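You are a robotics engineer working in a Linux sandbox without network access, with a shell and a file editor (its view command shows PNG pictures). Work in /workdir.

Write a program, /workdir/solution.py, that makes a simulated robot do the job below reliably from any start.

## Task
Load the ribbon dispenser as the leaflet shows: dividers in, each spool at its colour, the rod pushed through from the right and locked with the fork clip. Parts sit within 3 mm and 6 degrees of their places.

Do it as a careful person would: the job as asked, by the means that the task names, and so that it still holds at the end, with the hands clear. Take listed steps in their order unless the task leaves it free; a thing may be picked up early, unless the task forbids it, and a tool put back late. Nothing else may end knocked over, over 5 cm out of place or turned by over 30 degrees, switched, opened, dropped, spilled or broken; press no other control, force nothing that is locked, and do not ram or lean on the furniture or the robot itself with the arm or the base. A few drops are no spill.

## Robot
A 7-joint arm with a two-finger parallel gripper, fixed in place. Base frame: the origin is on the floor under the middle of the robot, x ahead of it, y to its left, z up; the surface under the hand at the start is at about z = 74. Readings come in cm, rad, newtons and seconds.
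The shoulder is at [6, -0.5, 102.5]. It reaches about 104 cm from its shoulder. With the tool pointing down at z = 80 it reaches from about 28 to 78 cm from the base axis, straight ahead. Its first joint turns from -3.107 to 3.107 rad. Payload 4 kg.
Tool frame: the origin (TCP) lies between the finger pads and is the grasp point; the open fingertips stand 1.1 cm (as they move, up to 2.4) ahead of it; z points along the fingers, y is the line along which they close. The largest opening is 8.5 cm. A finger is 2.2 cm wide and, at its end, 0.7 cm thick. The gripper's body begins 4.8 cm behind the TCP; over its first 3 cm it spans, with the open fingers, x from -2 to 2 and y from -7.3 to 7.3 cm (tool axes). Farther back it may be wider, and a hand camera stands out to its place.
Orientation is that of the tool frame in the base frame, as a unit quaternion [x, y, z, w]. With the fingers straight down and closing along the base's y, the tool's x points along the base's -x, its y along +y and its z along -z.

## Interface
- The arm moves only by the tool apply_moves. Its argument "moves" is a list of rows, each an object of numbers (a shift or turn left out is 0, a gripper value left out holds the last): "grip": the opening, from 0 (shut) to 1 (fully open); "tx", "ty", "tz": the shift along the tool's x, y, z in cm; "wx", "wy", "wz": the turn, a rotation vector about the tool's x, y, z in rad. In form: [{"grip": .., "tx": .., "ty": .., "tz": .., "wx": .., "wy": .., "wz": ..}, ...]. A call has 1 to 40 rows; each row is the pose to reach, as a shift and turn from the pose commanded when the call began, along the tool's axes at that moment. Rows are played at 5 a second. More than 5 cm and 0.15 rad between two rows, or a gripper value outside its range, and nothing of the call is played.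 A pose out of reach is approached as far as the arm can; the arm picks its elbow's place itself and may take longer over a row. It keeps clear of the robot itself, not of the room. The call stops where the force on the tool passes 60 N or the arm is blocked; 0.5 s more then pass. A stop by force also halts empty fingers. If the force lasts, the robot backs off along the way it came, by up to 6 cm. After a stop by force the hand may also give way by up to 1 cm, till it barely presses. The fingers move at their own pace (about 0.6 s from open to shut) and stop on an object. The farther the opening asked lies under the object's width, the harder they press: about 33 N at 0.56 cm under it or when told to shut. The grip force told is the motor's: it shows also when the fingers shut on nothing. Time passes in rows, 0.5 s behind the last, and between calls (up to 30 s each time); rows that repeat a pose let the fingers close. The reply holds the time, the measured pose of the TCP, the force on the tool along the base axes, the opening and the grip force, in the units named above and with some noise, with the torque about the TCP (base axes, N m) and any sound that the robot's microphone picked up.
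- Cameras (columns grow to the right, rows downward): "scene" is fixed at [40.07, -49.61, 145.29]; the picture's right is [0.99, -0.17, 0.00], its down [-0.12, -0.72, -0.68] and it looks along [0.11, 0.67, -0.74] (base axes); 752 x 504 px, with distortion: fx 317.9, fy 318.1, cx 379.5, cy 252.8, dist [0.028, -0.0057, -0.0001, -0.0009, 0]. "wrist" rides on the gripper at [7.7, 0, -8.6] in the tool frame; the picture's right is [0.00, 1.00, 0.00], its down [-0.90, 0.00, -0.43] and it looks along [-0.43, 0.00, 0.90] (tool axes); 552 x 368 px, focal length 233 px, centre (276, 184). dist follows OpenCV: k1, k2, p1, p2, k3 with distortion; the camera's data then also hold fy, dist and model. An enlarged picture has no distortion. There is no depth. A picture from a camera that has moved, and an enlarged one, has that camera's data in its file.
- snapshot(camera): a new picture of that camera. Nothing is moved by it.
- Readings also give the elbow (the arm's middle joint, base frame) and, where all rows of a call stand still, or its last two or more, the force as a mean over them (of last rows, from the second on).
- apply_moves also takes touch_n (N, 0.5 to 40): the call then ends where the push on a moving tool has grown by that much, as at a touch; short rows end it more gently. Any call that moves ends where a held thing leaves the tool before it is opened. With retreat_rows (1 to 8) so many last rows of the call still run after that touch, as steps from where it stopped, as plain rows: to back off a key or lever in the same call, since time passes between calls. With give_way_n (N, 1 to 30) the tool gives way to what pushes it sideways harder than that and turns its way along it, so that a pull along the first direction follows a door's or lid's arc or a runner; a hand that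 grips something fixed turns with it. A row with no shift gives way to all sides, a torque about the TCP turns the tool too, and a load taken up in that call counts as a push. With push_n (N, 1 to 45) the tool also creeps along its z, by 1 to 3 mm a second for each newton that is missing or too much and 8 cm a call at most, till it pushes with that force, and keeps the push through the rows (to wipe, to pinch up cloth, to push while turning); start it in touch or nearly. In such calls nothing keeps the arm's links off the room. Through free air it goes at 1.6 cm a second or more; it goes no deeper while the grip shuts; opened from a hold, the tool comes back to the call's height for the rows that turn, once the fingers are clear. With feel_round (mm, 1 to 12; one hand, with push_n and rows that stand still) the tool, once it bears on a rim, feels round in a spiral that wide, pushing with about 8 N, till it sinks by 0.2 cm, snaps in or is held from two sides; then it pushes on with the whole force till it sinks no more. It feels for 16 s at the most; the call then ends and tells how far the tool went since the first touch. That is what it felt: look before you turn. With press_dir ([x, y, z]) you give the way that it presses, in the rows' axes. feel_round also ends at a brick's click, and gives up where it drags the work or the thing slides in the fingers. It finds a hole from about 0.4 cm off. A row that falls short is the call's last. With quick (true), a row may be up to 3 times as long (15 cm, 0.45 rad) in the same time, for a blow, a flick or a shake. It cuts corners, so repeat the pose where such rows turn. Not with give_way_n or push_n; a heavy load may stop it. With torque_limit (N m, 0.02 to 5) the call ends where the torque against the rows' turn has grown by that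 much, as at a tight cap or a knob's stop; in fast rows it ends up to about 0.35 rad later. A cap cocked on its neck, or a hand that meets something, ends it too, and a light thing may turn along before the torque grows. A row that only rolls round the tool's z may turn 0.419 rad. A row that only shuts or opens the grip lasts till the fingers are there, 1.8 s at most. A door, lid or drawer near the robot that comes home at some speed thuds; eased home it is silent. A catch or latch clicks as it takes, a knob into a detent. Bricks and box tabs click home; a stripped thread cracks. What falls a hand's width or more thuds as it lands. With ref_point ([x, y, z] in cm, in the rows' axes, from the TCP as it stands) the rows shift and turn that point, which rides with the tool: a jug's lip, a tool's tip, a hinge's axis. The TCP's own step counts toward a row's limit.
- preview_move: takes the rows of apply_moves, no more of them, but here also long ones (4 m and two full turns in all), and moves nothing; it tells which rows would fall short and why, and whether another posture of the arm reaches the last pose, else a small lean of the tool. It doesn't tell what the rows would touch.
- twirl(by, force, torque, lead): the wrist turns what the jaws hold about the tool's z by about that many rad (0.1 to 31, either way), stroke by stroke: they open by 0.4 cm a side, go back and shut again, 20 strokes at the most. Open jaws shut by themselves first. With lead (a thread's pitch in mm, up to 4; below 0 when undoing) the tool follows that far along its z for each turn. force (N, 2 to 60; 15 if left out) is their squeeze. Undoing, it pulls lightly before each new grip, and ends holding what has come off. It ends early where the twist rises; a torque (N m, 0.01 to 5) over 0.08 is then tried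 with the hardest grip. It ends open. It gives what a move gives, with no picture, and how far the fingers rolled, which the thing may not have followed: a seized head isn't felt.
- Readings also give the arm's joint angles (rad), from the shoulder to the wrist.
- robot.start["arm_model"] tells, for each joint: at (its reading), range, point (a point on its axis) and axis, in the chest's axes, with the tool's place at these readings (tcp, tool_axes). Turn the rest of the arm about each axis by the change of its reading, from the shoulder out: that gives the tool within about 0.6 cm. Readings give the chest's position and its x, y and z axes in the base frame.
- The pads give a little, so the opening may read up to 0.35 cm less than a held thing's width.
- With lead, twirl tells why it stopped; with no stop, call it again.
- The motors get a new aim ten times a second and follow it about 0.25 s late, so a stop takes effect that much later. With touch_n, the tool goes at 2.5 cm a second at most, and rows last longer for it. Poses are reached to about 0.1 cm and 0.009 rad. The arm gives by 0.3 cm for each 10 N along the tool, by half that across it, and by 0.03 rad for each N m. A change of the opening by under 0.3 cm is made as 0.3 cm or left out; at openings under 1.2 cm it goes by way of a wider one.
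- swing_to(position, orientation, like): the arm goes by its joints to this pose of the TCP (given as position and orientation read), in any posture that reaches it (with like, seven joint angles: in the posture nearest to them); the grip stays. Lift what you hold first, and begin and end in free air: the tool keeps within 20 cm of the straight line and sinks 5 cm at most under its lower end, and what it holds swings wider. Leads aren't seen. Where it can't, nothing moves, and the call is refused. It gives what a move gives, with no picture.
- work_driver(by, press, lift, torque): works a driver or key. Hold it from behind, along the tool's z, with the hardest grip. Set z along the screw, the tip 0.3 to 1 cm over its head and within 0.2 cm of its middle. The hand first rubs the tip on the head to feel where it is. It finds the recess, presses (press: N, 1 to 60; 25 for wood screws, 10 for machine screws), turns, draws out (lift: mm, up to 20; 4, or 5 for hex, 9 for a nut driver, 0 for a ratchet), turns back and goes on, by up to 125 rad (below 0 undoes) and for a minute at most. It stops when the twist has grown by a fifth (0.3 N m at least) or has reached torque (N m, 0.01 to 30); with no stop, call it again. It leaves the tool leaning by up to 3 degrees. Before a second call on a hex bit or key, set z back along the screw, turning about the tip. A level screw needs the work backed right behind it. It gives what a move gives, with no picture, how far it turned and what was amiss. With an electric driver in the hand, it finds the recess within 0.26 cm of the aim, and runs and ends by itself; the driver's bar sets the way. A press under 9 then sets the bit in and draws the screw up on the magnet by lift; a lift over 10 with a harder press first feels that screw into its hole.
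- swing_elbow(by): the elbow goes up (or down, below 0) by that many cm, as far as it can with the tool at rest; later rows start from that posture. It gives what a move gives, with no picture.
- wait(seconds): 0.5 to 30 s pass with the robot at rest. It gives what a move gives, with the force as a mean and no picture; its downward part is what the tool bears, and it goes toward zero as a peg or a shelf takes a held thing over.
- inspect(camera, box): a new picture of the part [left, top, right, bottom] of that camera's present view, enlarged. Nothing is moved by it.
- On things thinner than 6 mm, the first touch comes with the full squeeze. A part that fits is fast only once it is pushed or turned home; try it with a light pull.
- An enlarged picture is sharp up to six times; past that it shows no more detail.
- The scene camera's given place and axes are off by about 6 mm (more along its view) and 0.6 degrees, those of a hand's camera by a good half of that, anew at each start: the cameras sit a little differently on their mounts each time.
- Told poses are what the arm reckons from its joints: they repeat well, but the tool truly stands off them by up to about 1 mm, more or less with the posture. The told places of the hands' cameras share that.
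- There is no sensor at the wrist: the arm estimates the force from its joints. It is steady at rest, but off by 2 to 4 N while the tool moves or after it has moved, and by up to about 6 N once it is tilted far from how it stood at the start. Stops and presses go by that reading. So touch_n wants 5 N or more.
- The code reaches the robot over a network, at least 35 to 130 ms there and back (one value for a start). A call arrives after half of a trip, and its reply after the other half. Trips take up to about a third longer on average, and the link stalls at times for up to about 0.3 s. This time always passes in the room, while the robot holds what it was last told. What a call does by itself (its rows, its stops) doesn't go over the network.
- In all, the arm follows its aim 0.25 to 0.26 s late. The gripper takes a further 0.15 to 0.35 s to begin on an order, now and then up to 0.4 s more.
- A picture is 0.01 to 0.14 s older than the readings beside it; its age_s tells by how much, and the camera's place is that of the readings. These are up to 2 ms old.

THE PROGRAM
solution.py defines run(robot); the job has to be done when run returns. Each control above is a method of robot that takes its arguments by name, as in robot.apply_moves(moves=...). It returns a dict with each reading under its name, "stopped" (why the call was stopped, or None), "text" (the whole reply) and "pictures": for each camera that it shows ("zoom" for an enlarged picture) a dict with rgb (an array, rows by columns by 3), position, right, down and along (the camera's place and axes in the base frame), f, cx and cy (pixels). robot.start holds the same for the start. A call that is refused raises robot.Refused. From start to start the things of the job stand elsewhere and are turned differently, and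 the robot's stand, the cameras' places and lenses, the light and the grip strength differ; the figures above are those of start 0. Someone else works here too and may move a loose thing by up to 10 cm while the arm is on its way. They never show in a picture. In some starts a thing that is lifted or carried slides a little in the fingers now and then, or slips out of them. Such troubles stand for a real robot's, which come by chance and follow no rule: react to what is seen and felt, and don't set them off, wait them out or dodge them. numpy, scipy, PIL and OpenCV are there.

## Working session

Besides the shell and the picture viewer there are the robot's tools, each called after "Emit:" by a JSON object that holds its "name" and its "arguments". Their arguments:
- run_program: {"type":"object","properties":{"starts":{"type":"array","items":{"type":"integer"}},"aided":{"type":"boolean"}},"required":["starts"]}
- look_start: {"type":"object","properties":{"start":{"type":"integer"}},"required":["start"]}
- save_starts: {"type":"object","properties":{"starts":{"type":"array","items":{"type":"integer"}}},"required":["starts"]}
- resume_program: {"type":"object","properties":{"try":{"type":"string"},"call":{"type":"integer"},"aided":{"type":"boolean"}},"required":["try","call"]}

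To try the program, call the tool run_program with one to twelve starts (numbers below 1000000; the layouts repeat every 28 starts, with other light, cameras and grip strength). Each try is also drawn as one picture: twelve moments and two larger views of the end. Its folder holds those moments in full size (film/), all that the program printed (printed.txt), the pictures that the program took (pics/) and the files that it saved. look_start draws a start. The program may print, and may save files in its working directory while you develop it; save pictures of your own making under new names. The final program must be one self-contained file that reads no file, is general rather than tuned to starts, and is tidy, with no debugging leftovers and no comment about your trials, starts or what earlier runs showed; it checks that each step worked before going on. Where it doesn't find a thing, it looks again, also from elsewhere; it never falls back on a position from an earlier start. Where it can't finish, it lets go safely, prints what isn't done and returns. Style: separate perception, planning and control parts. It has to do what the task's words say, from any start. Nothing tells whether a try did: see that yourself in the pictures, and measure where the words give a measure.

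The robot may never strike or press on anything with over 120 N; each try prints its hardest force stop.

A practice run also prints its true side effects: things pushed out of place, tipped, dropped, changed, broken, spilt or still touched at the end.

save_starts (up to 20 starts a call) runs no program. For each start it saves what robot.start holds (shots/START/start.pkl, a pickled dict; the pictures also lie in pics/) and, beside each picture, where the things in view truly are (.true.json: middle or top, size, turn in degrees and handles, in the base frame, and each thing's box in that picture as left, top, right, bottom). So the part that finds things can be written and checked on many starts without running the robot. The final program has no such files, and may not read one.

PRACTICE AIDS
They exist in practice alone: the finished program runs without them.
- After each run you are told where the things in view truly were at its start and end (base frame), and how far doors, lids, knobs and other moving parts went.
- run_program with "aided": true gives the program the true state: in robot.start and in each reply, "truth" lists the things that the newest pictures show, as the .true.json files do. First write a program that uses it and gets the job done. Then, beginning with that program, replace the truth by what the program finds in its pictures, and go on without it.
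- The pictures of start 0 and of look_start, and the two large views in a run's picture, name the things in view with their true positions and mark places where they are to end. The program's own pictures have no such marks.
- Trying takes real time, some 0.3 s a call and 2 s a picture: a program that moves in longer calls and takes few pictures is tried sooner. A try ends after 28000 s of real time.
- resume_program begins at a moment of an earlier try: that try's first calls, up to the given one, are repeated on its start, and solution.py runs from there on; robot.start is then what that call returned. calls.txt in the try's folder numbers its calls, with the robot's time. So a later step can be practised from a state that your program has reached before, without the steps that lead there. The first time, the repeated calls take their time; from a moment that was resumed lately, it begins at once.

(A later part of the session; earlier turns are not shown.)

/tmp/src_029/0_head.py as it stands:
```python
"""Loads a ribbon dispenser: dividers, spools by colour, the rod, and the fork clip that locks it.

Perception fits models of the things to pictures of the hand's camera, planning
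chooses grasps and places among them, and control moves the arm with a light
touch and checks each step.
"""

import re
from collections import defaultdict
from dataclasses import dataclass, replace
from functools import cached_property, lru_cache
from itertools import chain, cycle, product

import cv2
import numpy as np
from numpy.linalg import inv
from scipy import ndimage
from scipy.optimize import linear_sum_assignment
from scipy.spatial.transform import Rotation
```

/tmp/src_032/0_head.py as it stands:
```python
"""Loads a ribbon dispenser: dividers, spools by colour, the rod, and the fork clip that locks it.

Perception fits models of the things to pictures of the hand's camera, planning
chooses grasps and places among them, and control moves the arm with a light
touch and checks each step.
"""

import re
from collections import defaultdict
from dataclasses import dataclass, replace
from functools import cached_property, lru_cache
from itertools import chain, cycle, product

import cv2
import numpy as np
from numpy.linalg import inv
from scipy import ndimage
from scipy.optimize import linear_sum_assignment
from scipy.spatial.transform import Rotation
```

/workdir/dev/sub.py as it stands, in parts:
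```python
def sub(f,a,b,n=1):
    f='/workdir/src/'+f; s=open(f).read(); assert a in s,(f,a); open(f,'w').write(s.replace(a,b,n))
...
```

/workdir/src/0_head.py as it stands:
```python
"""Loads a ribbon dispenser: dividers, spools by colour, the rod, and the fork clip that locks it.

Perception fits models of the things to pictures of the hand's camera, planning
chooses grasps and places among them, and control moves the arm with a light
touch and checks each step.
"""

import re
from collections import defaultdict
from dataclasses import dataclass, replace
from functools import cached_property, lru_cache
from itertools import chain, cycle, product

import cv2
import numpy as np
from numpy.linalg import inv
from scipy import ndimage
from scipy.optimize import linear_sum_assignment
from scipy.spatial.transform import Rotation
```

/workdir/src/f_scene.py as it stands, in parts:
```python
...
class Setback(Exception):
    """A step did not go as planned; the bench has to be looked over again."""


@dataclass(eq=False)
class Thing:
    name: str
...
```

```bash
cd /workdir && cat src/h_arm.py src/i_look.py
```

```text
# --------------------------------------------------------------------------
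# Control: the arm and its fingers
# --------------------------------------------------------------------------

class Arm:
    """Moves the tool through poses of the base frame and keeps track of the commanded one."""

    def __init__(self, robot):
        self.robot = robot
        self.reading = robot.start
        self.aim = self.pose
        self.load = None  # points of the held part, in the tool's frame

    @property
    def pose(self):
        return pose(Rotation.from_quat(self.reading["orientation"]).as_matrix(), self.reading["position"])

    @property
    def width(self):
        return self.reading["width"]

    def _call(self, control, **arguments):
        try:
            self.reading = control(**arguments)
        except self.robot.Refused as refusal:
            raise Setback(f"the robot refused: {refusal}") from refusal

    def _rows(self, poses, step):
        rows, last = [], self.aim
        for T in poses:
            change = difference(inv(last) @ T)
            count = 1 + int(max(np.linalg.norm(change[:3]) / step, np.linalg.norm(change[3:]) / 0.145))
            if np.abs(change).max() > 1e-4:
                rows += [last @ nudge(change * k / count) for k in range(1, count + 1)]
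            last = T
        return rows

    def glide(self, *poses, opening=None, step=4.5, touch=None):
        """Go through the poses in straight lines. Returns "done", "touch" or "short"."""
        rows = self._rows(poses, step) + [poses[-1]]
        grip = {} if opening is None else {"grip": float(min(opening / OPEN, 1))}
        guard = {} if touch is None else {"touch_n": touch}
        for first in range(0, len(rows), 40):
            batch, start = rows[first:first + 40], self.aim
            moves = [dict(zip(("tx", "ty", "tz", "wx", "wy", "wz"), map(float, difference(inv(start) @ T))), **grip)
                     for T in batch]
            self._call(self.robot.apply_moves, moves=moves, **guard)
            stopped = self.reading["stopped"] or ""
            if "as much as was asked" in stopped:
                self.aim = self._reached([start] + batch, stopped)
                return "touch"
            if stopped or "out of reach" in self.reading["text"]:
                self.aim = self.pose
                if "left the tool" in stopped:
                    self.load = None
                    raise Setback("the part slipped out of the fingers")
                return "short"
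            self.aim = batch[-1]
        return "done"

    def _reached(self, line, stopped):
        """After a touch the commanded pose lies on the rows' line, as far along as the tool got."""
        row = int(re.search(r"row (\d+)", stopped).group(1))
        poses = [a @ nudge(difference(inv(a) @ b) * s)
                 for a, b in list(zip(line, line[1:]))[max(row - 5, 0):row] for s in np.linspace(0, 1, 21)]
        return min(poses, key=lambda T: np.linalg.norm((T - self.pose)[:3, 3]))

    def grip(self, opening):
        """Open or shut the fingers where the tool stands."""
        if opening > self.width:
            self.load = None
        self.glide(self.aim, opening=opening)

    def swing(self, goal):
        """Go by the joints to the upright-elbow posture of a pose."""
        angles, _ = posture(goal)
        if angles is None:
            raise Setback("a pose is out of reach")
        self._call(self.robot.swing_to, position=goal[:3, 3].tolist(), like=angles.tolist(),
                   orientation=Rotation.from_matrix(goal[:3, :3]).as_quat().tolist())
        arrived = np.linalg.norm((self.pose - goal)[:3, 3]) < 0.5
        self.aim = goal if arrived else self.pose

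    def steer(self, goal):
        """The pose to command so that the tool, which friction holds a little off its aim, gets to the goal."""
        return pose(goal[:3, :3] @ self.pose[:3, :3].T @ self.aim[:3, :3], goal[:3, 3] + (self.aim - self.pose)[:3, 3])

    def rise(self, floor):
        """Go straight up, gently at first, till the hand and its load are above the floor."""
        height = floor - lowest(self.aim, self.load)
        if height > 0.1:
            self.glide(raised(self.aim, min(height, 1)), raised(self.aim, height), step=1.5)

    def travel(self, goal, floor, opening=None):
        """Go over everything lower than the floor to a pose; under the floor, go by touch."""
        *over, _ = route(self.aim, goal, floor, self.load)
        if self.glide(*over, opening=opening) != "done":
            self.rise(floor + 9)
            self.swing(raised(goal, max(floor + 9 - lowest(goal, self.load), 0)))
            if self.glide(over[-1], opening=opening) != "done":
                raise Setback("the arm did not get there")
        self.aim = moved(self.aim, 0.3 * (self.pose - self.aim)[:3, 3])
        if over[-1][2, 3] > goal[2, 3] and self.glide(goal, touch=9) != "done":
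            raise Setback("the hand met something on its way down")


# --------------------------------------------------------------------------
# Control: looking about the bench
# --------------------------------------------------------------------------

SEARCH_FLOOR = TABLE_Z + 14  # over things that are not known yet


class Camera:
    """The camera on the hand."""

    def __init__(self, robot, arm):
        self.robot, self.arm = robot, arm
        self.mount, self.gains, self.whole = CAMERA_MOUNT, None, None

    def _view(self, picture):
        if self.gains is None:
            self.gains = wood_gains(picture["rgb"])
        return View((picture["rgb"] * self.gains / 255).astype(np.float32), picture["f"],
                    (picture["cx"] - 0.5, picture["cy"] - 0.5), self.arm.pose, self.arm.width, self.mount)

    def snapshot(self):
        self.whole = self._view(self.robot.snapshot(camera="wrist")["pictures"]["wrist"])
        return self.whole

    def close_up(self, points):
        """The part of the camera's view that shows these points, enlarged."""
        whole = self.whole
        whole = View(whole.image, whole.focal, whole.centre, self.arm.pose, self.arm.width, self.mount)
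        pixels = np.clip(whole.project(points), 0, whole.size)
        low, high = pixels.min(0), pixels.max(0)
        share = max(*(high - low) / whole.size, whole.pixels_per_cm(points.mean(0)) / FINEST_SCALE, 0.2)
        if share > 0.9:
            return self.snapshot()
        half = share * whole.size / 2
        middle = np.clip((low + high) / 2, half, whole.size - half)
        zoom = self.robot.inspect(camera="wrist", box=np.r_[middle - half, middle + half].tolist())
        return self._view(zoom["pictures"]["zoom"])


class Lookout:
    """Takes the camera to where it sees best, and keeps the scene up to date."""

    def __init__(self, camera, arm, scene):
        self.camera, self.arm, self.scene = camera, arm, scene
        self.overlooks = cycle(overlooks())
        self.searched = defaultdict(list)  # by tone, the places looked at in vain
        self.side = -1  # changes with each fresh start, so that a glare does not blind it twice

    def look_from(self, tool, points):
        self.arm.travel(tool, self.scene.floor)
        return self.camera.close_up(points)

    def look_from_both_sides(self, points):
        floor = max(self.scene.floor, SEARCH_FLOOR)
        return [self.look_from(vantage(points.mean(0), 22, floor, self.arm.load, aside=aside), points)
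                for aside in (-7.5, 7.5)]

    def overlook(self):
        if self.camera.whole is None:
            self.arm.swing(next(self.overlooks))
        else:
            self.arm.travel(next(self.overlooks), self.scene.floor)
        return self.camera.snapshot()

    def take_stock(self):
        """Find everything anew, apart from the part in the hand and those in their seats."""
        scene = self.scene
        for part in scene.parts:
            if not scene.is_home(part):
                part.pose = None
        self.side = -self.side
        overviews = [self.overlook(), self.overlook()]
        self.find_fixtures(overviews)
        close_views = [self.look_over(fixture) for fixture in scene.fixtures if fixture.pose is not None]
        for part in scene.missing():
            self.find_stray(part, [overviews, *close_views])
        scene.bare_spots = bare_table(overviews, scene.on_bench)

    def find_fixtures(self, views):
        scene = self.scene
        if scene.leaflet.pose is None:
            scene.leaflet.shape = find_backdrop(views[0])
            scene.leaflet.pose = None if scene.leaflet.shape is None else np.eye(4)
        placed = [] if scene.leaflet.pose is None else [(scene.leaflet.shape, scene.leaflet.pose)]
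        for fixture in scene.fixtures:
            fit = find_fixture(fixture.shape, views, placed,
                               scene.on_bench if fixture is scene.dispenser else scene.by_dispenser)
            if fit.edges > LEAST_EDGES:
                placed.append((fixture.shape, fit.pose))
                scene.move(fixture, facing_like(fit.pose, fixture.pose))
            elif fixture is scene.dispenser:
                raise Setback("the dispenser was not found")
            else:
                fixture.pose = None

    def calibrate(self):
        """Measure where the camera sits on the hand, which way the dispenser faces, and its dots. Returns the views."""
        scene, dispenser, camera = self.scene, self.scene.dispenser, self.camera
        others, points = scene.placed(dispenser), surround(dispenser, 1.5)
        views = [self.look_from(tool, points) for tool in ring_of_vantages(dispenser.middle, scene.floor)]
        views += self.look_from_both_sides(points)
        fits = [fit_shape(DISPENSER, dispenser.pose @ turn(EZ, a), views, ON_TABLE, others) for a in (0, 180)]
        rough = max(fits, key=lambda fit: dots_shown(views, fit.pose)).pose
        mount, T = calibrate_mount(*calibrate_mount(camera.mount, rough, views, others), views, others)
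        colours = bay_colours(views, T)
        if judge(DISPENSER, T, views, others).edges < 0.5 or colours is None:
            dispenser.pose = None
            raise Setback("the dispenser could not be measured")
        camera.mount, dispenser.pose, scene.bay_colours = mount, T, colours
        return views

    def look_over(self, fixture):
        """Measure a fixture from close by, and find the missing parts that sit in it. Returns the views."""
        scene = self.scene
        if fixture is scene.dispenser and scene.bay_colours is None:
            return self.calibrate()
        views = self.look_from_both_sides(surround(fixture, 2.5))
        turns = (0, 180) if fixture is scene.rod_rest else (0,)  # from afar its two ends look alike
        for _ in range(2):
            fit = max((fit_shape(fixture.shape, fixture.pose @ turn(EZ, a), views, ON_TABLE, scene.placed(fixture))
                       for a in turns), key=lambda fit: fit.edges)
            scene.move(fixture, on_table(fit.pose))
            for part in scene.missing():
                found = find_seated(part, scene.seats(fixture, part), views, scene.placed())
                if is_convincing(part, found):
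                    part.pose = found.pose
        if fit.edges < LEAST_EDGES:
            if fixture is scene.dispenser:
                raise Setback("the dispenser is not where it was")
            fixture.pose = None
        return views

    def review(self, parts):
        """Find the parts of a finished step anew in the dispenser, before the next step hides them."""
        for part in parts:
            self.scene.lose(part, part.middle)
        self.look_over(self.scene.dispenser)

    def find_stray(self, part, view_sets):
        """Look closely at the patches of a part's tone that nothing known explains."""
        scene, placed, searched = self.scene, self.scene.placed(), self.searched[part.tone]
        patches = [patch for views in view_sets for patch in sightings(views, part.tone, placed)
                   if scene.on_bench(patch[0])]
        reach, best = 2 * part.shape.radius if part.kind == "rod" else part.shape.radius + 3, 0
        for _ in patches[:3]:
            near = likeliest(patches, scene.last_seen.get(part.name, scene.dispenser.middle), searched)
            views = self.look_from_both_sides(near + reach * np.r_[np.eye(3)[:2], -np.eye(3)[:2]])
            for group in attitudes(part.kind):
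                fit = find_loose(part.shape, part.tone, group, views, near, placed)
                if (is_convincing(part, fit) and fit.quality > best
                        and -0.9 < clearance(part.shape, fit.pose, placed) < 0.5):
                    part.pose, best = grounded(part, fit.pose, views, placed), fit.quality
                    scene.last_seen[part.name] = near
                    if is_convincing(part, fit, 1.3):
                        return
            searched.append(near)

    def measure(self, part, views, slack, frame=None):
        """Take a part's pose from new views, the last of which has to show it still there."""
        others = self.scene.placed(part)
        fit = fit_shape(part.shape, part.pose, views, slack, others, frame)
        last = fit_shape(part.shape, fit.pose, views[-1:], leeway(0.15, 0.15, 0.15, 0, 0, 0), others)
        if not is_convincing(part, fit) or not is_convincing(part, last, 0.65):
            self.searched[part.tone].append(part.middle)
            self.scene.lose(part, part.middle)
            raise Setback(f"the {part.name} is not where it should be")
        part.pose = grounded(part, fit.pose, views, others)
        if part is self.scene.rod and rod_entered(self.scene):
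            part.pose = threaded_pose(self.scene)

    def size_up(self, part):
        """Measure a part from both sides, before its grasp is chosen. Returns the views."""
        tools = [vantage(part.middle, 17, self.scene.floor, aside=aside * self.side) for aside in (-5, 6)]
        views = [self.look_from(tool, surround(part, 1.5)) for tool in tools]
        self.measure(part, views, slack_of(part, 0.8, 8))
        return views

    def check(self, part, fixture, tool):
        """Look at a part that the hand has just left at this tool pose, and at what it sits in."""
        scene, T = self.scene, part.pose
        if part is scene.rod and fixture is scene.dispenser:
            views = self.look_from_both_sides(surround(fixture, 2.5))
        else:
            aside = vantage(place(tool, (0, 0, 2)), 17, scene.floor, like=tool, aside=5 * self.side)
            views = [self.look_from(aside, surround(part, 1.5))]
        if fixture is not None:
            part.pose = self.measure_fixture(fixture, views, NEAR_BY) @ T
        self.measure(part, views, SLACK_IN_SEAT[part.kind] if fixture is scene.dispenser else slack_of(part, 0.6, 8))

    def measure_held(self, part, held, views):
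        """Where a part sits in the tool's frame; as a rule the pads leave it free only in their plane."""
        tool = views[-1].tool
        pivot = tool @ shift(z=finger_reach(self.arm.width) - 0.8)
        edge_on = self.arm.width < EDGE_ON_WIDTH
        fit = fit_shape(part.shape, tool @ held, views, EDGE_ON if edge_on else SLACK_IN_HAND[part.kind], frame=pivot)
        if fit.edges < 0.5 and not edge_on:
            askew = fit_shape(part.shape, fit.pose, views, SLACK_IN_HAND[part.kind] + ASKEW, frame=pivot)
            fit = askew if askew.edges > fit.edges + 0.1 else fit
        if part.kind == "rod":
            fit = fit_held_rod(fit.pose, views, pivot)
        if not is_convincing(part, fit):
            raise Setback(f"the {part.name} does not sit in the fingers as it should")
        return inv(tool) @ fit.pose

    def measure_fixture(self, fixture, views, slack, hiders=()):
        """Take a fixture's pose from new views. Returns how it has changed."""
        fit = fit_shape(fixture.shape, fixture.pose, views, slack, [*self.scene.placed(fixture), *hiders])
        if fit.edges < LEAST_EDGES:
            raise Setback(f"the {fixture.name} is not where it was")
        return self.scene.move(fixture, fit.pose)
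```

```bash
cd /workdir && cat src/j_job.py
```

```text
# --------------------------------------------------------------------------
# Control: the job
# --------------------------------------------------------------------------

MOST_STEPS = 90
FEEL = 7  # N, a touch that the arm tells well from its own friction
LIGHT = 5  # N, the lightest touch that it tells at all
UNSEEN_SLIDE = 2.0  # how much lower than it seems a part held edge on may hang
OVERSHOOT = 0.8  # how far beyond a seat the hand aims, to end on a touch


class Loader:
    """Takes one part after the other to its seat in the dispenser."""

    def __init__(self, robot):
        self.arm, self.scene = Arm(robot), Scene()
        self.camera = Camera(robot, self.arm)
        self.lookout = Lookout(self.camera, self.arm, self.scene)
        self.to_review = [self.scene.all_of(kind) for kind in ("divider", "spool")]
        self.grasp, self.misses, self.pressed, self.in_doubt = None, 0, False, True

    def step(self):
        """Do the next thing that the job needs. After a setback, that is to look the bench over."""
        scene = self.scene
        try:
            if self.in_doubt:
                self.check_hand()
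                self.lookout.take_stock()
            elif scene.in_hand is not None:
                self.put(scene.in_hand)
            elif self.to_review and scene.are_home(self.to_review[0]):
                self.lookout.review(self.to_review.pop(0))
            elif due_parts(scene) == [scene.clip] and clip_entered(scene) and not self.pressed:
                self.press_clip()
            else:
                self.pick(next_part(scene))
            self.in_doubt = False
        except Setback as setback:
            print(f"Looking again: {setback}.")
            self.in_doubt = True

    def finish(self):
        """Set down what the hand still holds, and take the hand clear of the bench."""
        arm, scene = self.arm, self.scene
        self.check_hand()
        if scene.in_hand is not None:
            self.set_down(plan_put(scene, scene.in_hand, self.grasp, np.inf))
            scene.in_hand = None
            arm.grip(release_opening(self.grasp))
        arm.rise(scene.floor)
        arm.glide(raised(arm.aim, max(scene.floor + 10 - lowest(arm.aim), 0)))

    def check_hand(self):
        """Notice a part that has left the fingers, and open them if they are empty."""
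        if self.scene.in_hand is not None and self.arm.width < self.grasp.width - 0.3:
            self.scene.lose(self.scene.in_hand, self.arm.pose[:3, 3])
            self.scene.in_hand = None
        if self.scene.in_hand is None:
            self.arm.load = None
            self.arm.rise(self.scene.floor)
            self.arm.grip(OPEN)

    # Taking a part

    def pick(self, part):
        arm, scene = self.arm, self.scene
        views = self.lookout.size_up(part)
        plan = plan_part(scene, part)
        if plan is None:
            raise Setback(f"the {part.name} cannot be reached")
        grasp, tool = plan.grasp, inv(part.pose) @ plan.pick
        arm.travel(raised(plan.pick, 4.5), scene.floor, grasp.opening)
        views.append(self.camera.close_up(surround(part, 1.5)))
        self.lookout.measure(part, views, leeway(0.3, 0.3, 0.2, 0, 0, 2), shift(*part.middle))
        tool, threaded = part.pose @ tool, part is scene.rod and rod_entered(scene)
        arm.glide(arm.steer(tool), touch=FEEL)
        if (arm.pose - tool)[2, 3] > 0.7:
            raise Setback(f"the fingers met something over the {part.name}")
        arm.grip(0)
        if abs(arm.width - grasp.width) > 0.3:
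            arm.grip(grasp.opening)
            raise Setback(f"the fingers missed the {part.name}")
        part.pose, scene.in_hand, self.misses, self.pressed = None, part, 0, False
        self.hold(inv(grasp.tool), grasp)
        if threaded:
            return self.insert(part, rod_target_like(scene, tool @ inv(grasp.tool)))
        arm.rise(scene.floor)
        self.look_at_held()

    def hold(self, held, grasp):
        self.grasp = replace(grasp, tool=inv(held))
        load = place(held, self.scene.in_hand.shape.corners)
        self.arm.load = np.vstack([load, load + UNSEEN_SLIDE * EZ]) if grasp.width < EDGE_ON_WIDTH else load

    def look_at_held(self, *more_views):
        part, held = self.scene.in_hand, inv(self.grasp.tool)
        view = self.camera.close_up(surround(replace(part, pose=self.arm.pose @ held), 1.5))
        self.hold(self.lookout.measure_held(part, held, [*more_views, view]), self.grasp)
        return view

    # Putting a part in its place

    def put(self, part):
        target = plan_put(self.scene, part, self.grasp, self.misses)
        self.misses += 1
        if target.fixture is None:
            self.set_down(target)
            self.let_go(part, target)
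        else:
            self.insert(part, self.line_up(part, target))

    def tool_for(self, target, short=0.0):
        """The tool pose that has the held part so far short of a target."""
        return moved(target.pose, target.way * short) @ self.grasp.tool

    def short_of(self, target):
        """How far the held part is from its target, along the way by which it enters."""
        return (self.arm.pose @ inv(self.grasp.tool) - target.pose)[:3, 3] @ target.way

    def go_along(self, target, short, aside=np.zeros(3), step=4.5, touch=FEEL):
        """Take the held part by touch to so far short of its target."""
        return self.arm.glide(self.arm.steer(moved(self.tool_for(target, short), aside)), step=step, touch=touch)

    def set_down(self, target):
        """Lower the held part till it touches the table."""
        arm, tool = self.arm, self.tool_for(target)
        arm.travel(raised(tool, self.scene.floor - lowest(tool, arm.load)), self.scene.floor)
        if self.go_along(target, target.standoff) == "done":
            self.go_along(target, -OVERSHOOT, step=0.4)

    def line_up(self, part, target):
        """Go before the target, and measure the held part and its fixture. Returns the target as they are seen."""
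        arm, fixture = self.arm, target.fixture
        tools = [self.tool_for(target, target.standoff)]
        if self.misses > 1:  # from there the hand may hide too much of the fixture
            tools.insert(0, vantage(fixture.middle, 20, self.scene.floor, arm.load, like=tools[0]))
        views = [self.lookout.look_from(tool, surround(fixture, 1.0)) for tool in tools]
        views.append(self.look_at_held(views[-1]))
        held = (part.shape, arm.pose @ inv(self.grasp.tool))
        change = self.lookout.measure_fixture(fixture, views, END_ON if part is self.scene.rod else NEAR_BY, [held])
        return replace(target, pose=change @ target.pose, way=change[:3, :3] @ target.way)

    def insert(self, part, target):
        """Let go of a part that goes in, or that will not come out again; keep any other for a new try."""
        enter = {"divider": self.lower_divider, "spool": self.lower_spool,
                 "rod": self.push_rod, "clip": self.slide_clip}[part.kind]
        if enter(target) or not self.back_out(target):
            self.let_go(part, target)
        elif part.kind == "divider":  # it may have slid unseen, which only a new grasp mends
            self.misses = max(self.misses, SEAT_TRIES)

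    def slide_in(self, target, tolerance, sideways, step, overshoot=OVERSHOOT, headway=0.3):
        """Go along the way to a target; where the part catches, lift it off and try a little aside."""
        arm, way = self.arm, target.way
        end, left = arm.steer(self.tool_for(target, -overshoot)), np.inf
        offsets, offset = iter(sideways), np.zeros(3)
        while offset is not None:
            arm.glide(moved(end, offset), step=step, touch=FEEL)
            before, left = left, self.short_of(target)
            if left < tolerance:
                return True
            if left > before - headway:
                back, offset = moved(arm.aim, 0.4 * way), next(offsets, None)
                if offset is not None:
                    arm.glide(back, moved(end, offset + way * ((back - end)[:3, 3] @ way)))
        return False

    def lower(self, target, start, tolerance, step):
        across, along = target.pose[:3, 0], target.pose[:3, 1]
        self.go_along(target, start)
        return self.slide_in(target, tolerance, [along * y for y in (0.15, -0.15, 0.3, -0.3)]
                             + [across * x for x in (0.3, -0.3)], step)

    def lower_divider(self, target):
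        """A divider, seen edge on, may have slid in the fingers unnoticed; so in its rest any stop will do."""
        depth = SIDE_TOP - FLOOR_Z if target.is_final else RACK_TOP - REST_FLOOR
        return self.lower(target, depth + 0.9, depth - 0.4, 0.12) or not target.is_final

    def lower_spool(self, target):
        return self.lower(target, target.standoff - 0.9, 0.8, 0.25)

    def push_rod(self, target):
        """Ease the tip into the first hole and push on; once in, its groove would hook if it were drawn back."""
        self.go_along(target, min(self.short_of(target), ROD_LENGTH + 0.5))
        self.go_along(target, min(self.short_of(target), ROD_LENGTH - 2), step=0.2)
        if self.short_of(target) > ROD_LENGTH - 1.3:
            return False
        target = plan_push(self.scene, self.grasp, target)
        self.go_along(target, min(self.short_of(target), target.standoff), step=0.4)
        self.slide_in(target, 0.3, [0.2 * EZ, -0.2 * EZ], 0.4, overshoot=0.5, headway=0.7)
        return True

    def slide_clip(self, target):
        """Bring the prongs against the end wall, stand the clip upright on them, and slide it down the wall."""
        arm, dispenser, depth = self.arm, target.fixture.pose, GUIDE_TOP - FLOOR_Z
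        across, outward = dispenser[:3, 0], dispenser[:3, 1]
        self.go_along(target, target.standoff, 1.7 * outward)
        self.go_along(target, depth + 0.7, 1.7 * outward)
        self.go_along(target, depth + 0.7, 0.1 * outward, step=0.15, touch=LIGHT)
        lean = (arm.pose - self.tool_for(target))[:3, 3] @ outward / (CLIP_BLADE + CLIP_HEAD / 2)
        tips = shift(*place(dispenser, (0, CLIP_Y, GUIDE_TOP + 0.7)))
        upright = tips @ turn(across, np.degrees(lean)) @ inv(tips) @ arm.aim
        arm.glide(raised(upright, -1.0), raised(upright, -depth - 0.7 - OVERSHOOT), step=0.3, touch=12)
        return self.short_of(target) < depth - 0.5

    def back_out(self, target):
        return self.go_along(target, target.standoff, step=1.5, touch=None) == "done"

    def let_go(self, part, target):
        """Open the fingers, take them off, and see that the part has stayed."""
        arm, scene = self.arm, self.scene
        tool, part.pose, scene.in_hand = arm.pose, target.pose, None
        if target.is_final and part.kind in ("rod", "clip"):  # these do not drop the rest of the way
            part.pose = moved(scene.homes(part)[0], target.way * max(self.short_of(target), 0))
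        arm.grip(release_opening(self.grasp))
        arm.rise(scene.floor)
        self.lookout.check(part, target.fixture, tool)
        if target.is_final and not scene.is_home(part) and not (part is scene.clip and clip_entered(scene)):
            raise Setback(f"the {part.name} is not in its seat")

    def press_clip(self):
        """Push the clip home with the fingertips on its head."""
        arm, clip = self.arm, self.scene.clip
        tool, self.pressed = plan_press(self.scene), True
        arm.travel(raised(tool, 1.0), self.scene.floor, 0)
        arm.glide(arm.steer(tool), step=0.3, touch=FEEL)
        arm.glide(raised(arm.aim, -clip_entered(self.scene) - 3), step=0.3, touch=35)
        clip.pose = raised(clip.pose, (arm.pose - tool)[2, 3])
        arm.rise(self.scene.floor)
        self.lookout.check(clip, self.scene.dispenser, tool)


def run(robot):
    loader = Loader(robot)
    for _ in range(MOST_STEPS):
        if not loader.scene.are_home(loader.scene.parts):
            loader.step()
    try:
        loader.finish()
    except Setback as setback:
        print(f"While leaving the bench: {setback}.")
    left = [part.name for part in loader.scene.parts if not loader.scene.is_home(part)]
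    print("Not in place: " + ", ".join(left) + "." if left else "The dispenser is loaded and locked.")
```

```bash
cd /workdir && tail -c 200 src/0_head.py | cat -A | tail -4; head -3 src/a_geometry.py; sed -n 833,897p solution.py
```

```text
from numpy.linalg import inv$
from scipy import ndimage$
from scipy.optimize import linear_sum_assignment$
from scipy.spatial.transform import Rotation$
# --------------------------------------------------------------------------
# Geometry: poses are 4 x 4 matrices, lengths are in cm
# --------------------------------------------------------------------------
        outline = edge_directions(cv2.GaussianBlur((canvas > 0).astype(np.float32), (0, 0), 0.7), 0.2)
        pattern = np.dstack([inside / max(inside.sum(), 1) - 0.7 * outside / max(outside.sum(), 1),
                             outline / np.linalg.norm(outline, axis=2).sum()])
        scores = cv2.matchTemplate(self.layers[top:bottom, left:right], pattern.astype(np.float32), cv2.TM_CCORR)
        _, score, _, corner = cv2.minMaxLoc(scores)
        return score, self.view.project(place(T, shape.middle)) + corner - self.around


def standing_poses(shape, matcher, near):
    """Poses in which a shape may stand on the table near a point, the likeliest first."""
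    guesses = []
    for yaw in range(0, 180, 5):
        T = shift(near[0], near[1], TABLE_Z) @ turn(EZ, yaw)
        middle = place(T, shape.middle)
        score, pixel = matcher.best(shape, T)
        guesses.append((score, moved(T, matcher.view.at_height(pixel, middle[2]) - middle)))
    return [T for _, T in sorted(guesses, key=lambda guess: -guess[0])]


def find_fixture(shape, views, placed, may_stand_at):
    """Where a thing of this shape stands on the table, among the patches that are not yet explained."""
    guesses = []
    for view in views:
        hidden = cover(view, placed, 0.3)
        for pixel, area in blobs(view, "mixed", hidden, 1.0):
            near = view.at_height(pixel, TABLE_Z + 1)
            if area > 15 and may_stand_at(near):
                matcher = Matcher(view, "mixed", near, min(3 + area / 25, 16), 3.0, hidden, hidden)
                guesses += distinct(shape, standing_poses(shape, matcher, near), 2, 1.5)
    fits = [fit_shape(shape, T, views, ON_TABLE, placed) for T in guesses if may_stand_at(T[:3, 3])]
    return max(fits, key=lambda fit: fit.edges * min(fit.tones, 0.5) * np.sqrt(fit.seen), default=Fit(None))


def gap_between(shape, T, U):
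    """How far the corners of a shape in one pose lie from those in the other."""
    corners = shape.corners[::max(len(shape.corners) // 80, 1)]
    return np.linalg.norm(place(T, corners)[:, None] - place(U, shape.corners), axis=2).min(1).max()


def distinct(shape, poses, count, apart):
    kept = []
    for T in poses:
        if all(gap_between(shape, T, U) > apart for U in kept):
            kept.append(T)
            if len(kept) == count:
                break
    return kept


def crossing(views, pixels, fallback):
    """The point nearest to the rays through these pixels."""
    A, b = 1e-3 * np.eye(3), 1e-3 * fallback
    for view, pixel in zip(views, pixels):
        ray = unit(view.at_height(pixel, TABLE_Z) - view.eye)
        across = np.eye(3) - np.outer(ray, ray)
        A, b = A + across, b + across @ view.eye
    return np.linalg.solve(A, b)


def novelty(shape, T, tone, views, placed):
    """The share of the tone within a placed shape's outline that belongs to none of the others."""
    shown = [view.tone(tone) * view.paint(shape, T) for view in views]
    new = [layer * ~cover(view, placed, 0.1, tone) for view, layer in zip(views, shown)]
    return np.sum(new) / (np.sum(shown) + 1)
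```

```bash
cd /workdir && cp -r src /tmp/src_038 && python3 - <<'E'
exec(open('dev/sub.py').read())
s=open('src/0_head.py').read()
open('src/0_head.py','w').write(s.rstrip('\n')+'\n\n\n')
sub('f_scene.py','''    """A step did not go as planned; the bench has to be looked over again."""
''','''    """A step did not go as planned; the bench has to be looked over again."""


SETBACKS = (Setback, ValueError, cv2.error)  # the last two come from pictures that show too little to fit to
''')
sub('j_job.py','''        except Setback as setback:
            print(f"Looking again''','''        except SETBACKS as setback:
            print(f"Looking again''')
sub('j_job.py','''    except Setback as setback:
        print(f"While leaving''','''    except SETBACKS as setback:
        print(f"While leaving''')
E
python3 mk.py final && awk 'length>120' solution.py | wc -l && python3 - <<'E'
import ast,re
s=open('/workdir/solution.py').read()
t=ast.parse(s)
names=set()
for n in ast.walk(t):
    if isinstance(n,(ast.FunctionDef,ast.ClassDef)): names.add(n.name)
for n in t.body:
    if isinstance(n,ast.Assign):
        for x in n.targets:
            for m in ast.walk(x):
                if isinstance(m,ast.Name): names.add(m.id)
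    if isinstance(n,(ast.Import,ast.ImportFrom)):
        for a in n.names: names.add(a.asname or a.name)
print([n for n in names if len(re.findall(r'\b'+re.escape(n)+r'\b',s))<2])
print(re.findall(r'open\(|pickle|truth|imwrite|print\(.*',s))
E
head -24 solution.py; cp solution.py /tmp/final_a.py
```

```text
0
['run', '__len__']
['print(f"Looking again: {setback}.")', 'print(f"While leaving the bench: {setback}.")', 'print("Not in place: " + ", ".join(left) + "." if left else "The dispenser is loaded and locked.")']
"""Loads a ribbon dispenser: dividers, spools by colour, the rod, and the fork clip that locks it.

Perception fits models of the things to pictures of the hand's camera, planning
chooses grasps and places among them, and control moves the arm with a light
touch and checks each step.
"""

import re
from collections import defaultdict
from dataclasses import dataclass, replace
from functools import cached_property, lru_cache
from itertools import chain, cycle, product

import cv2
import numpy as np
from numpy.linalg import inv
from scipy import ndimage
from scipy.optimize import linear_sum_assignment
from scipy.spatial.transform import Rotation


# --------------------------------------------------------------------------
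# Geometry: poses are 4 x 4 matrices, lengths are in cm
# --------------------------------------------------------------------------
```

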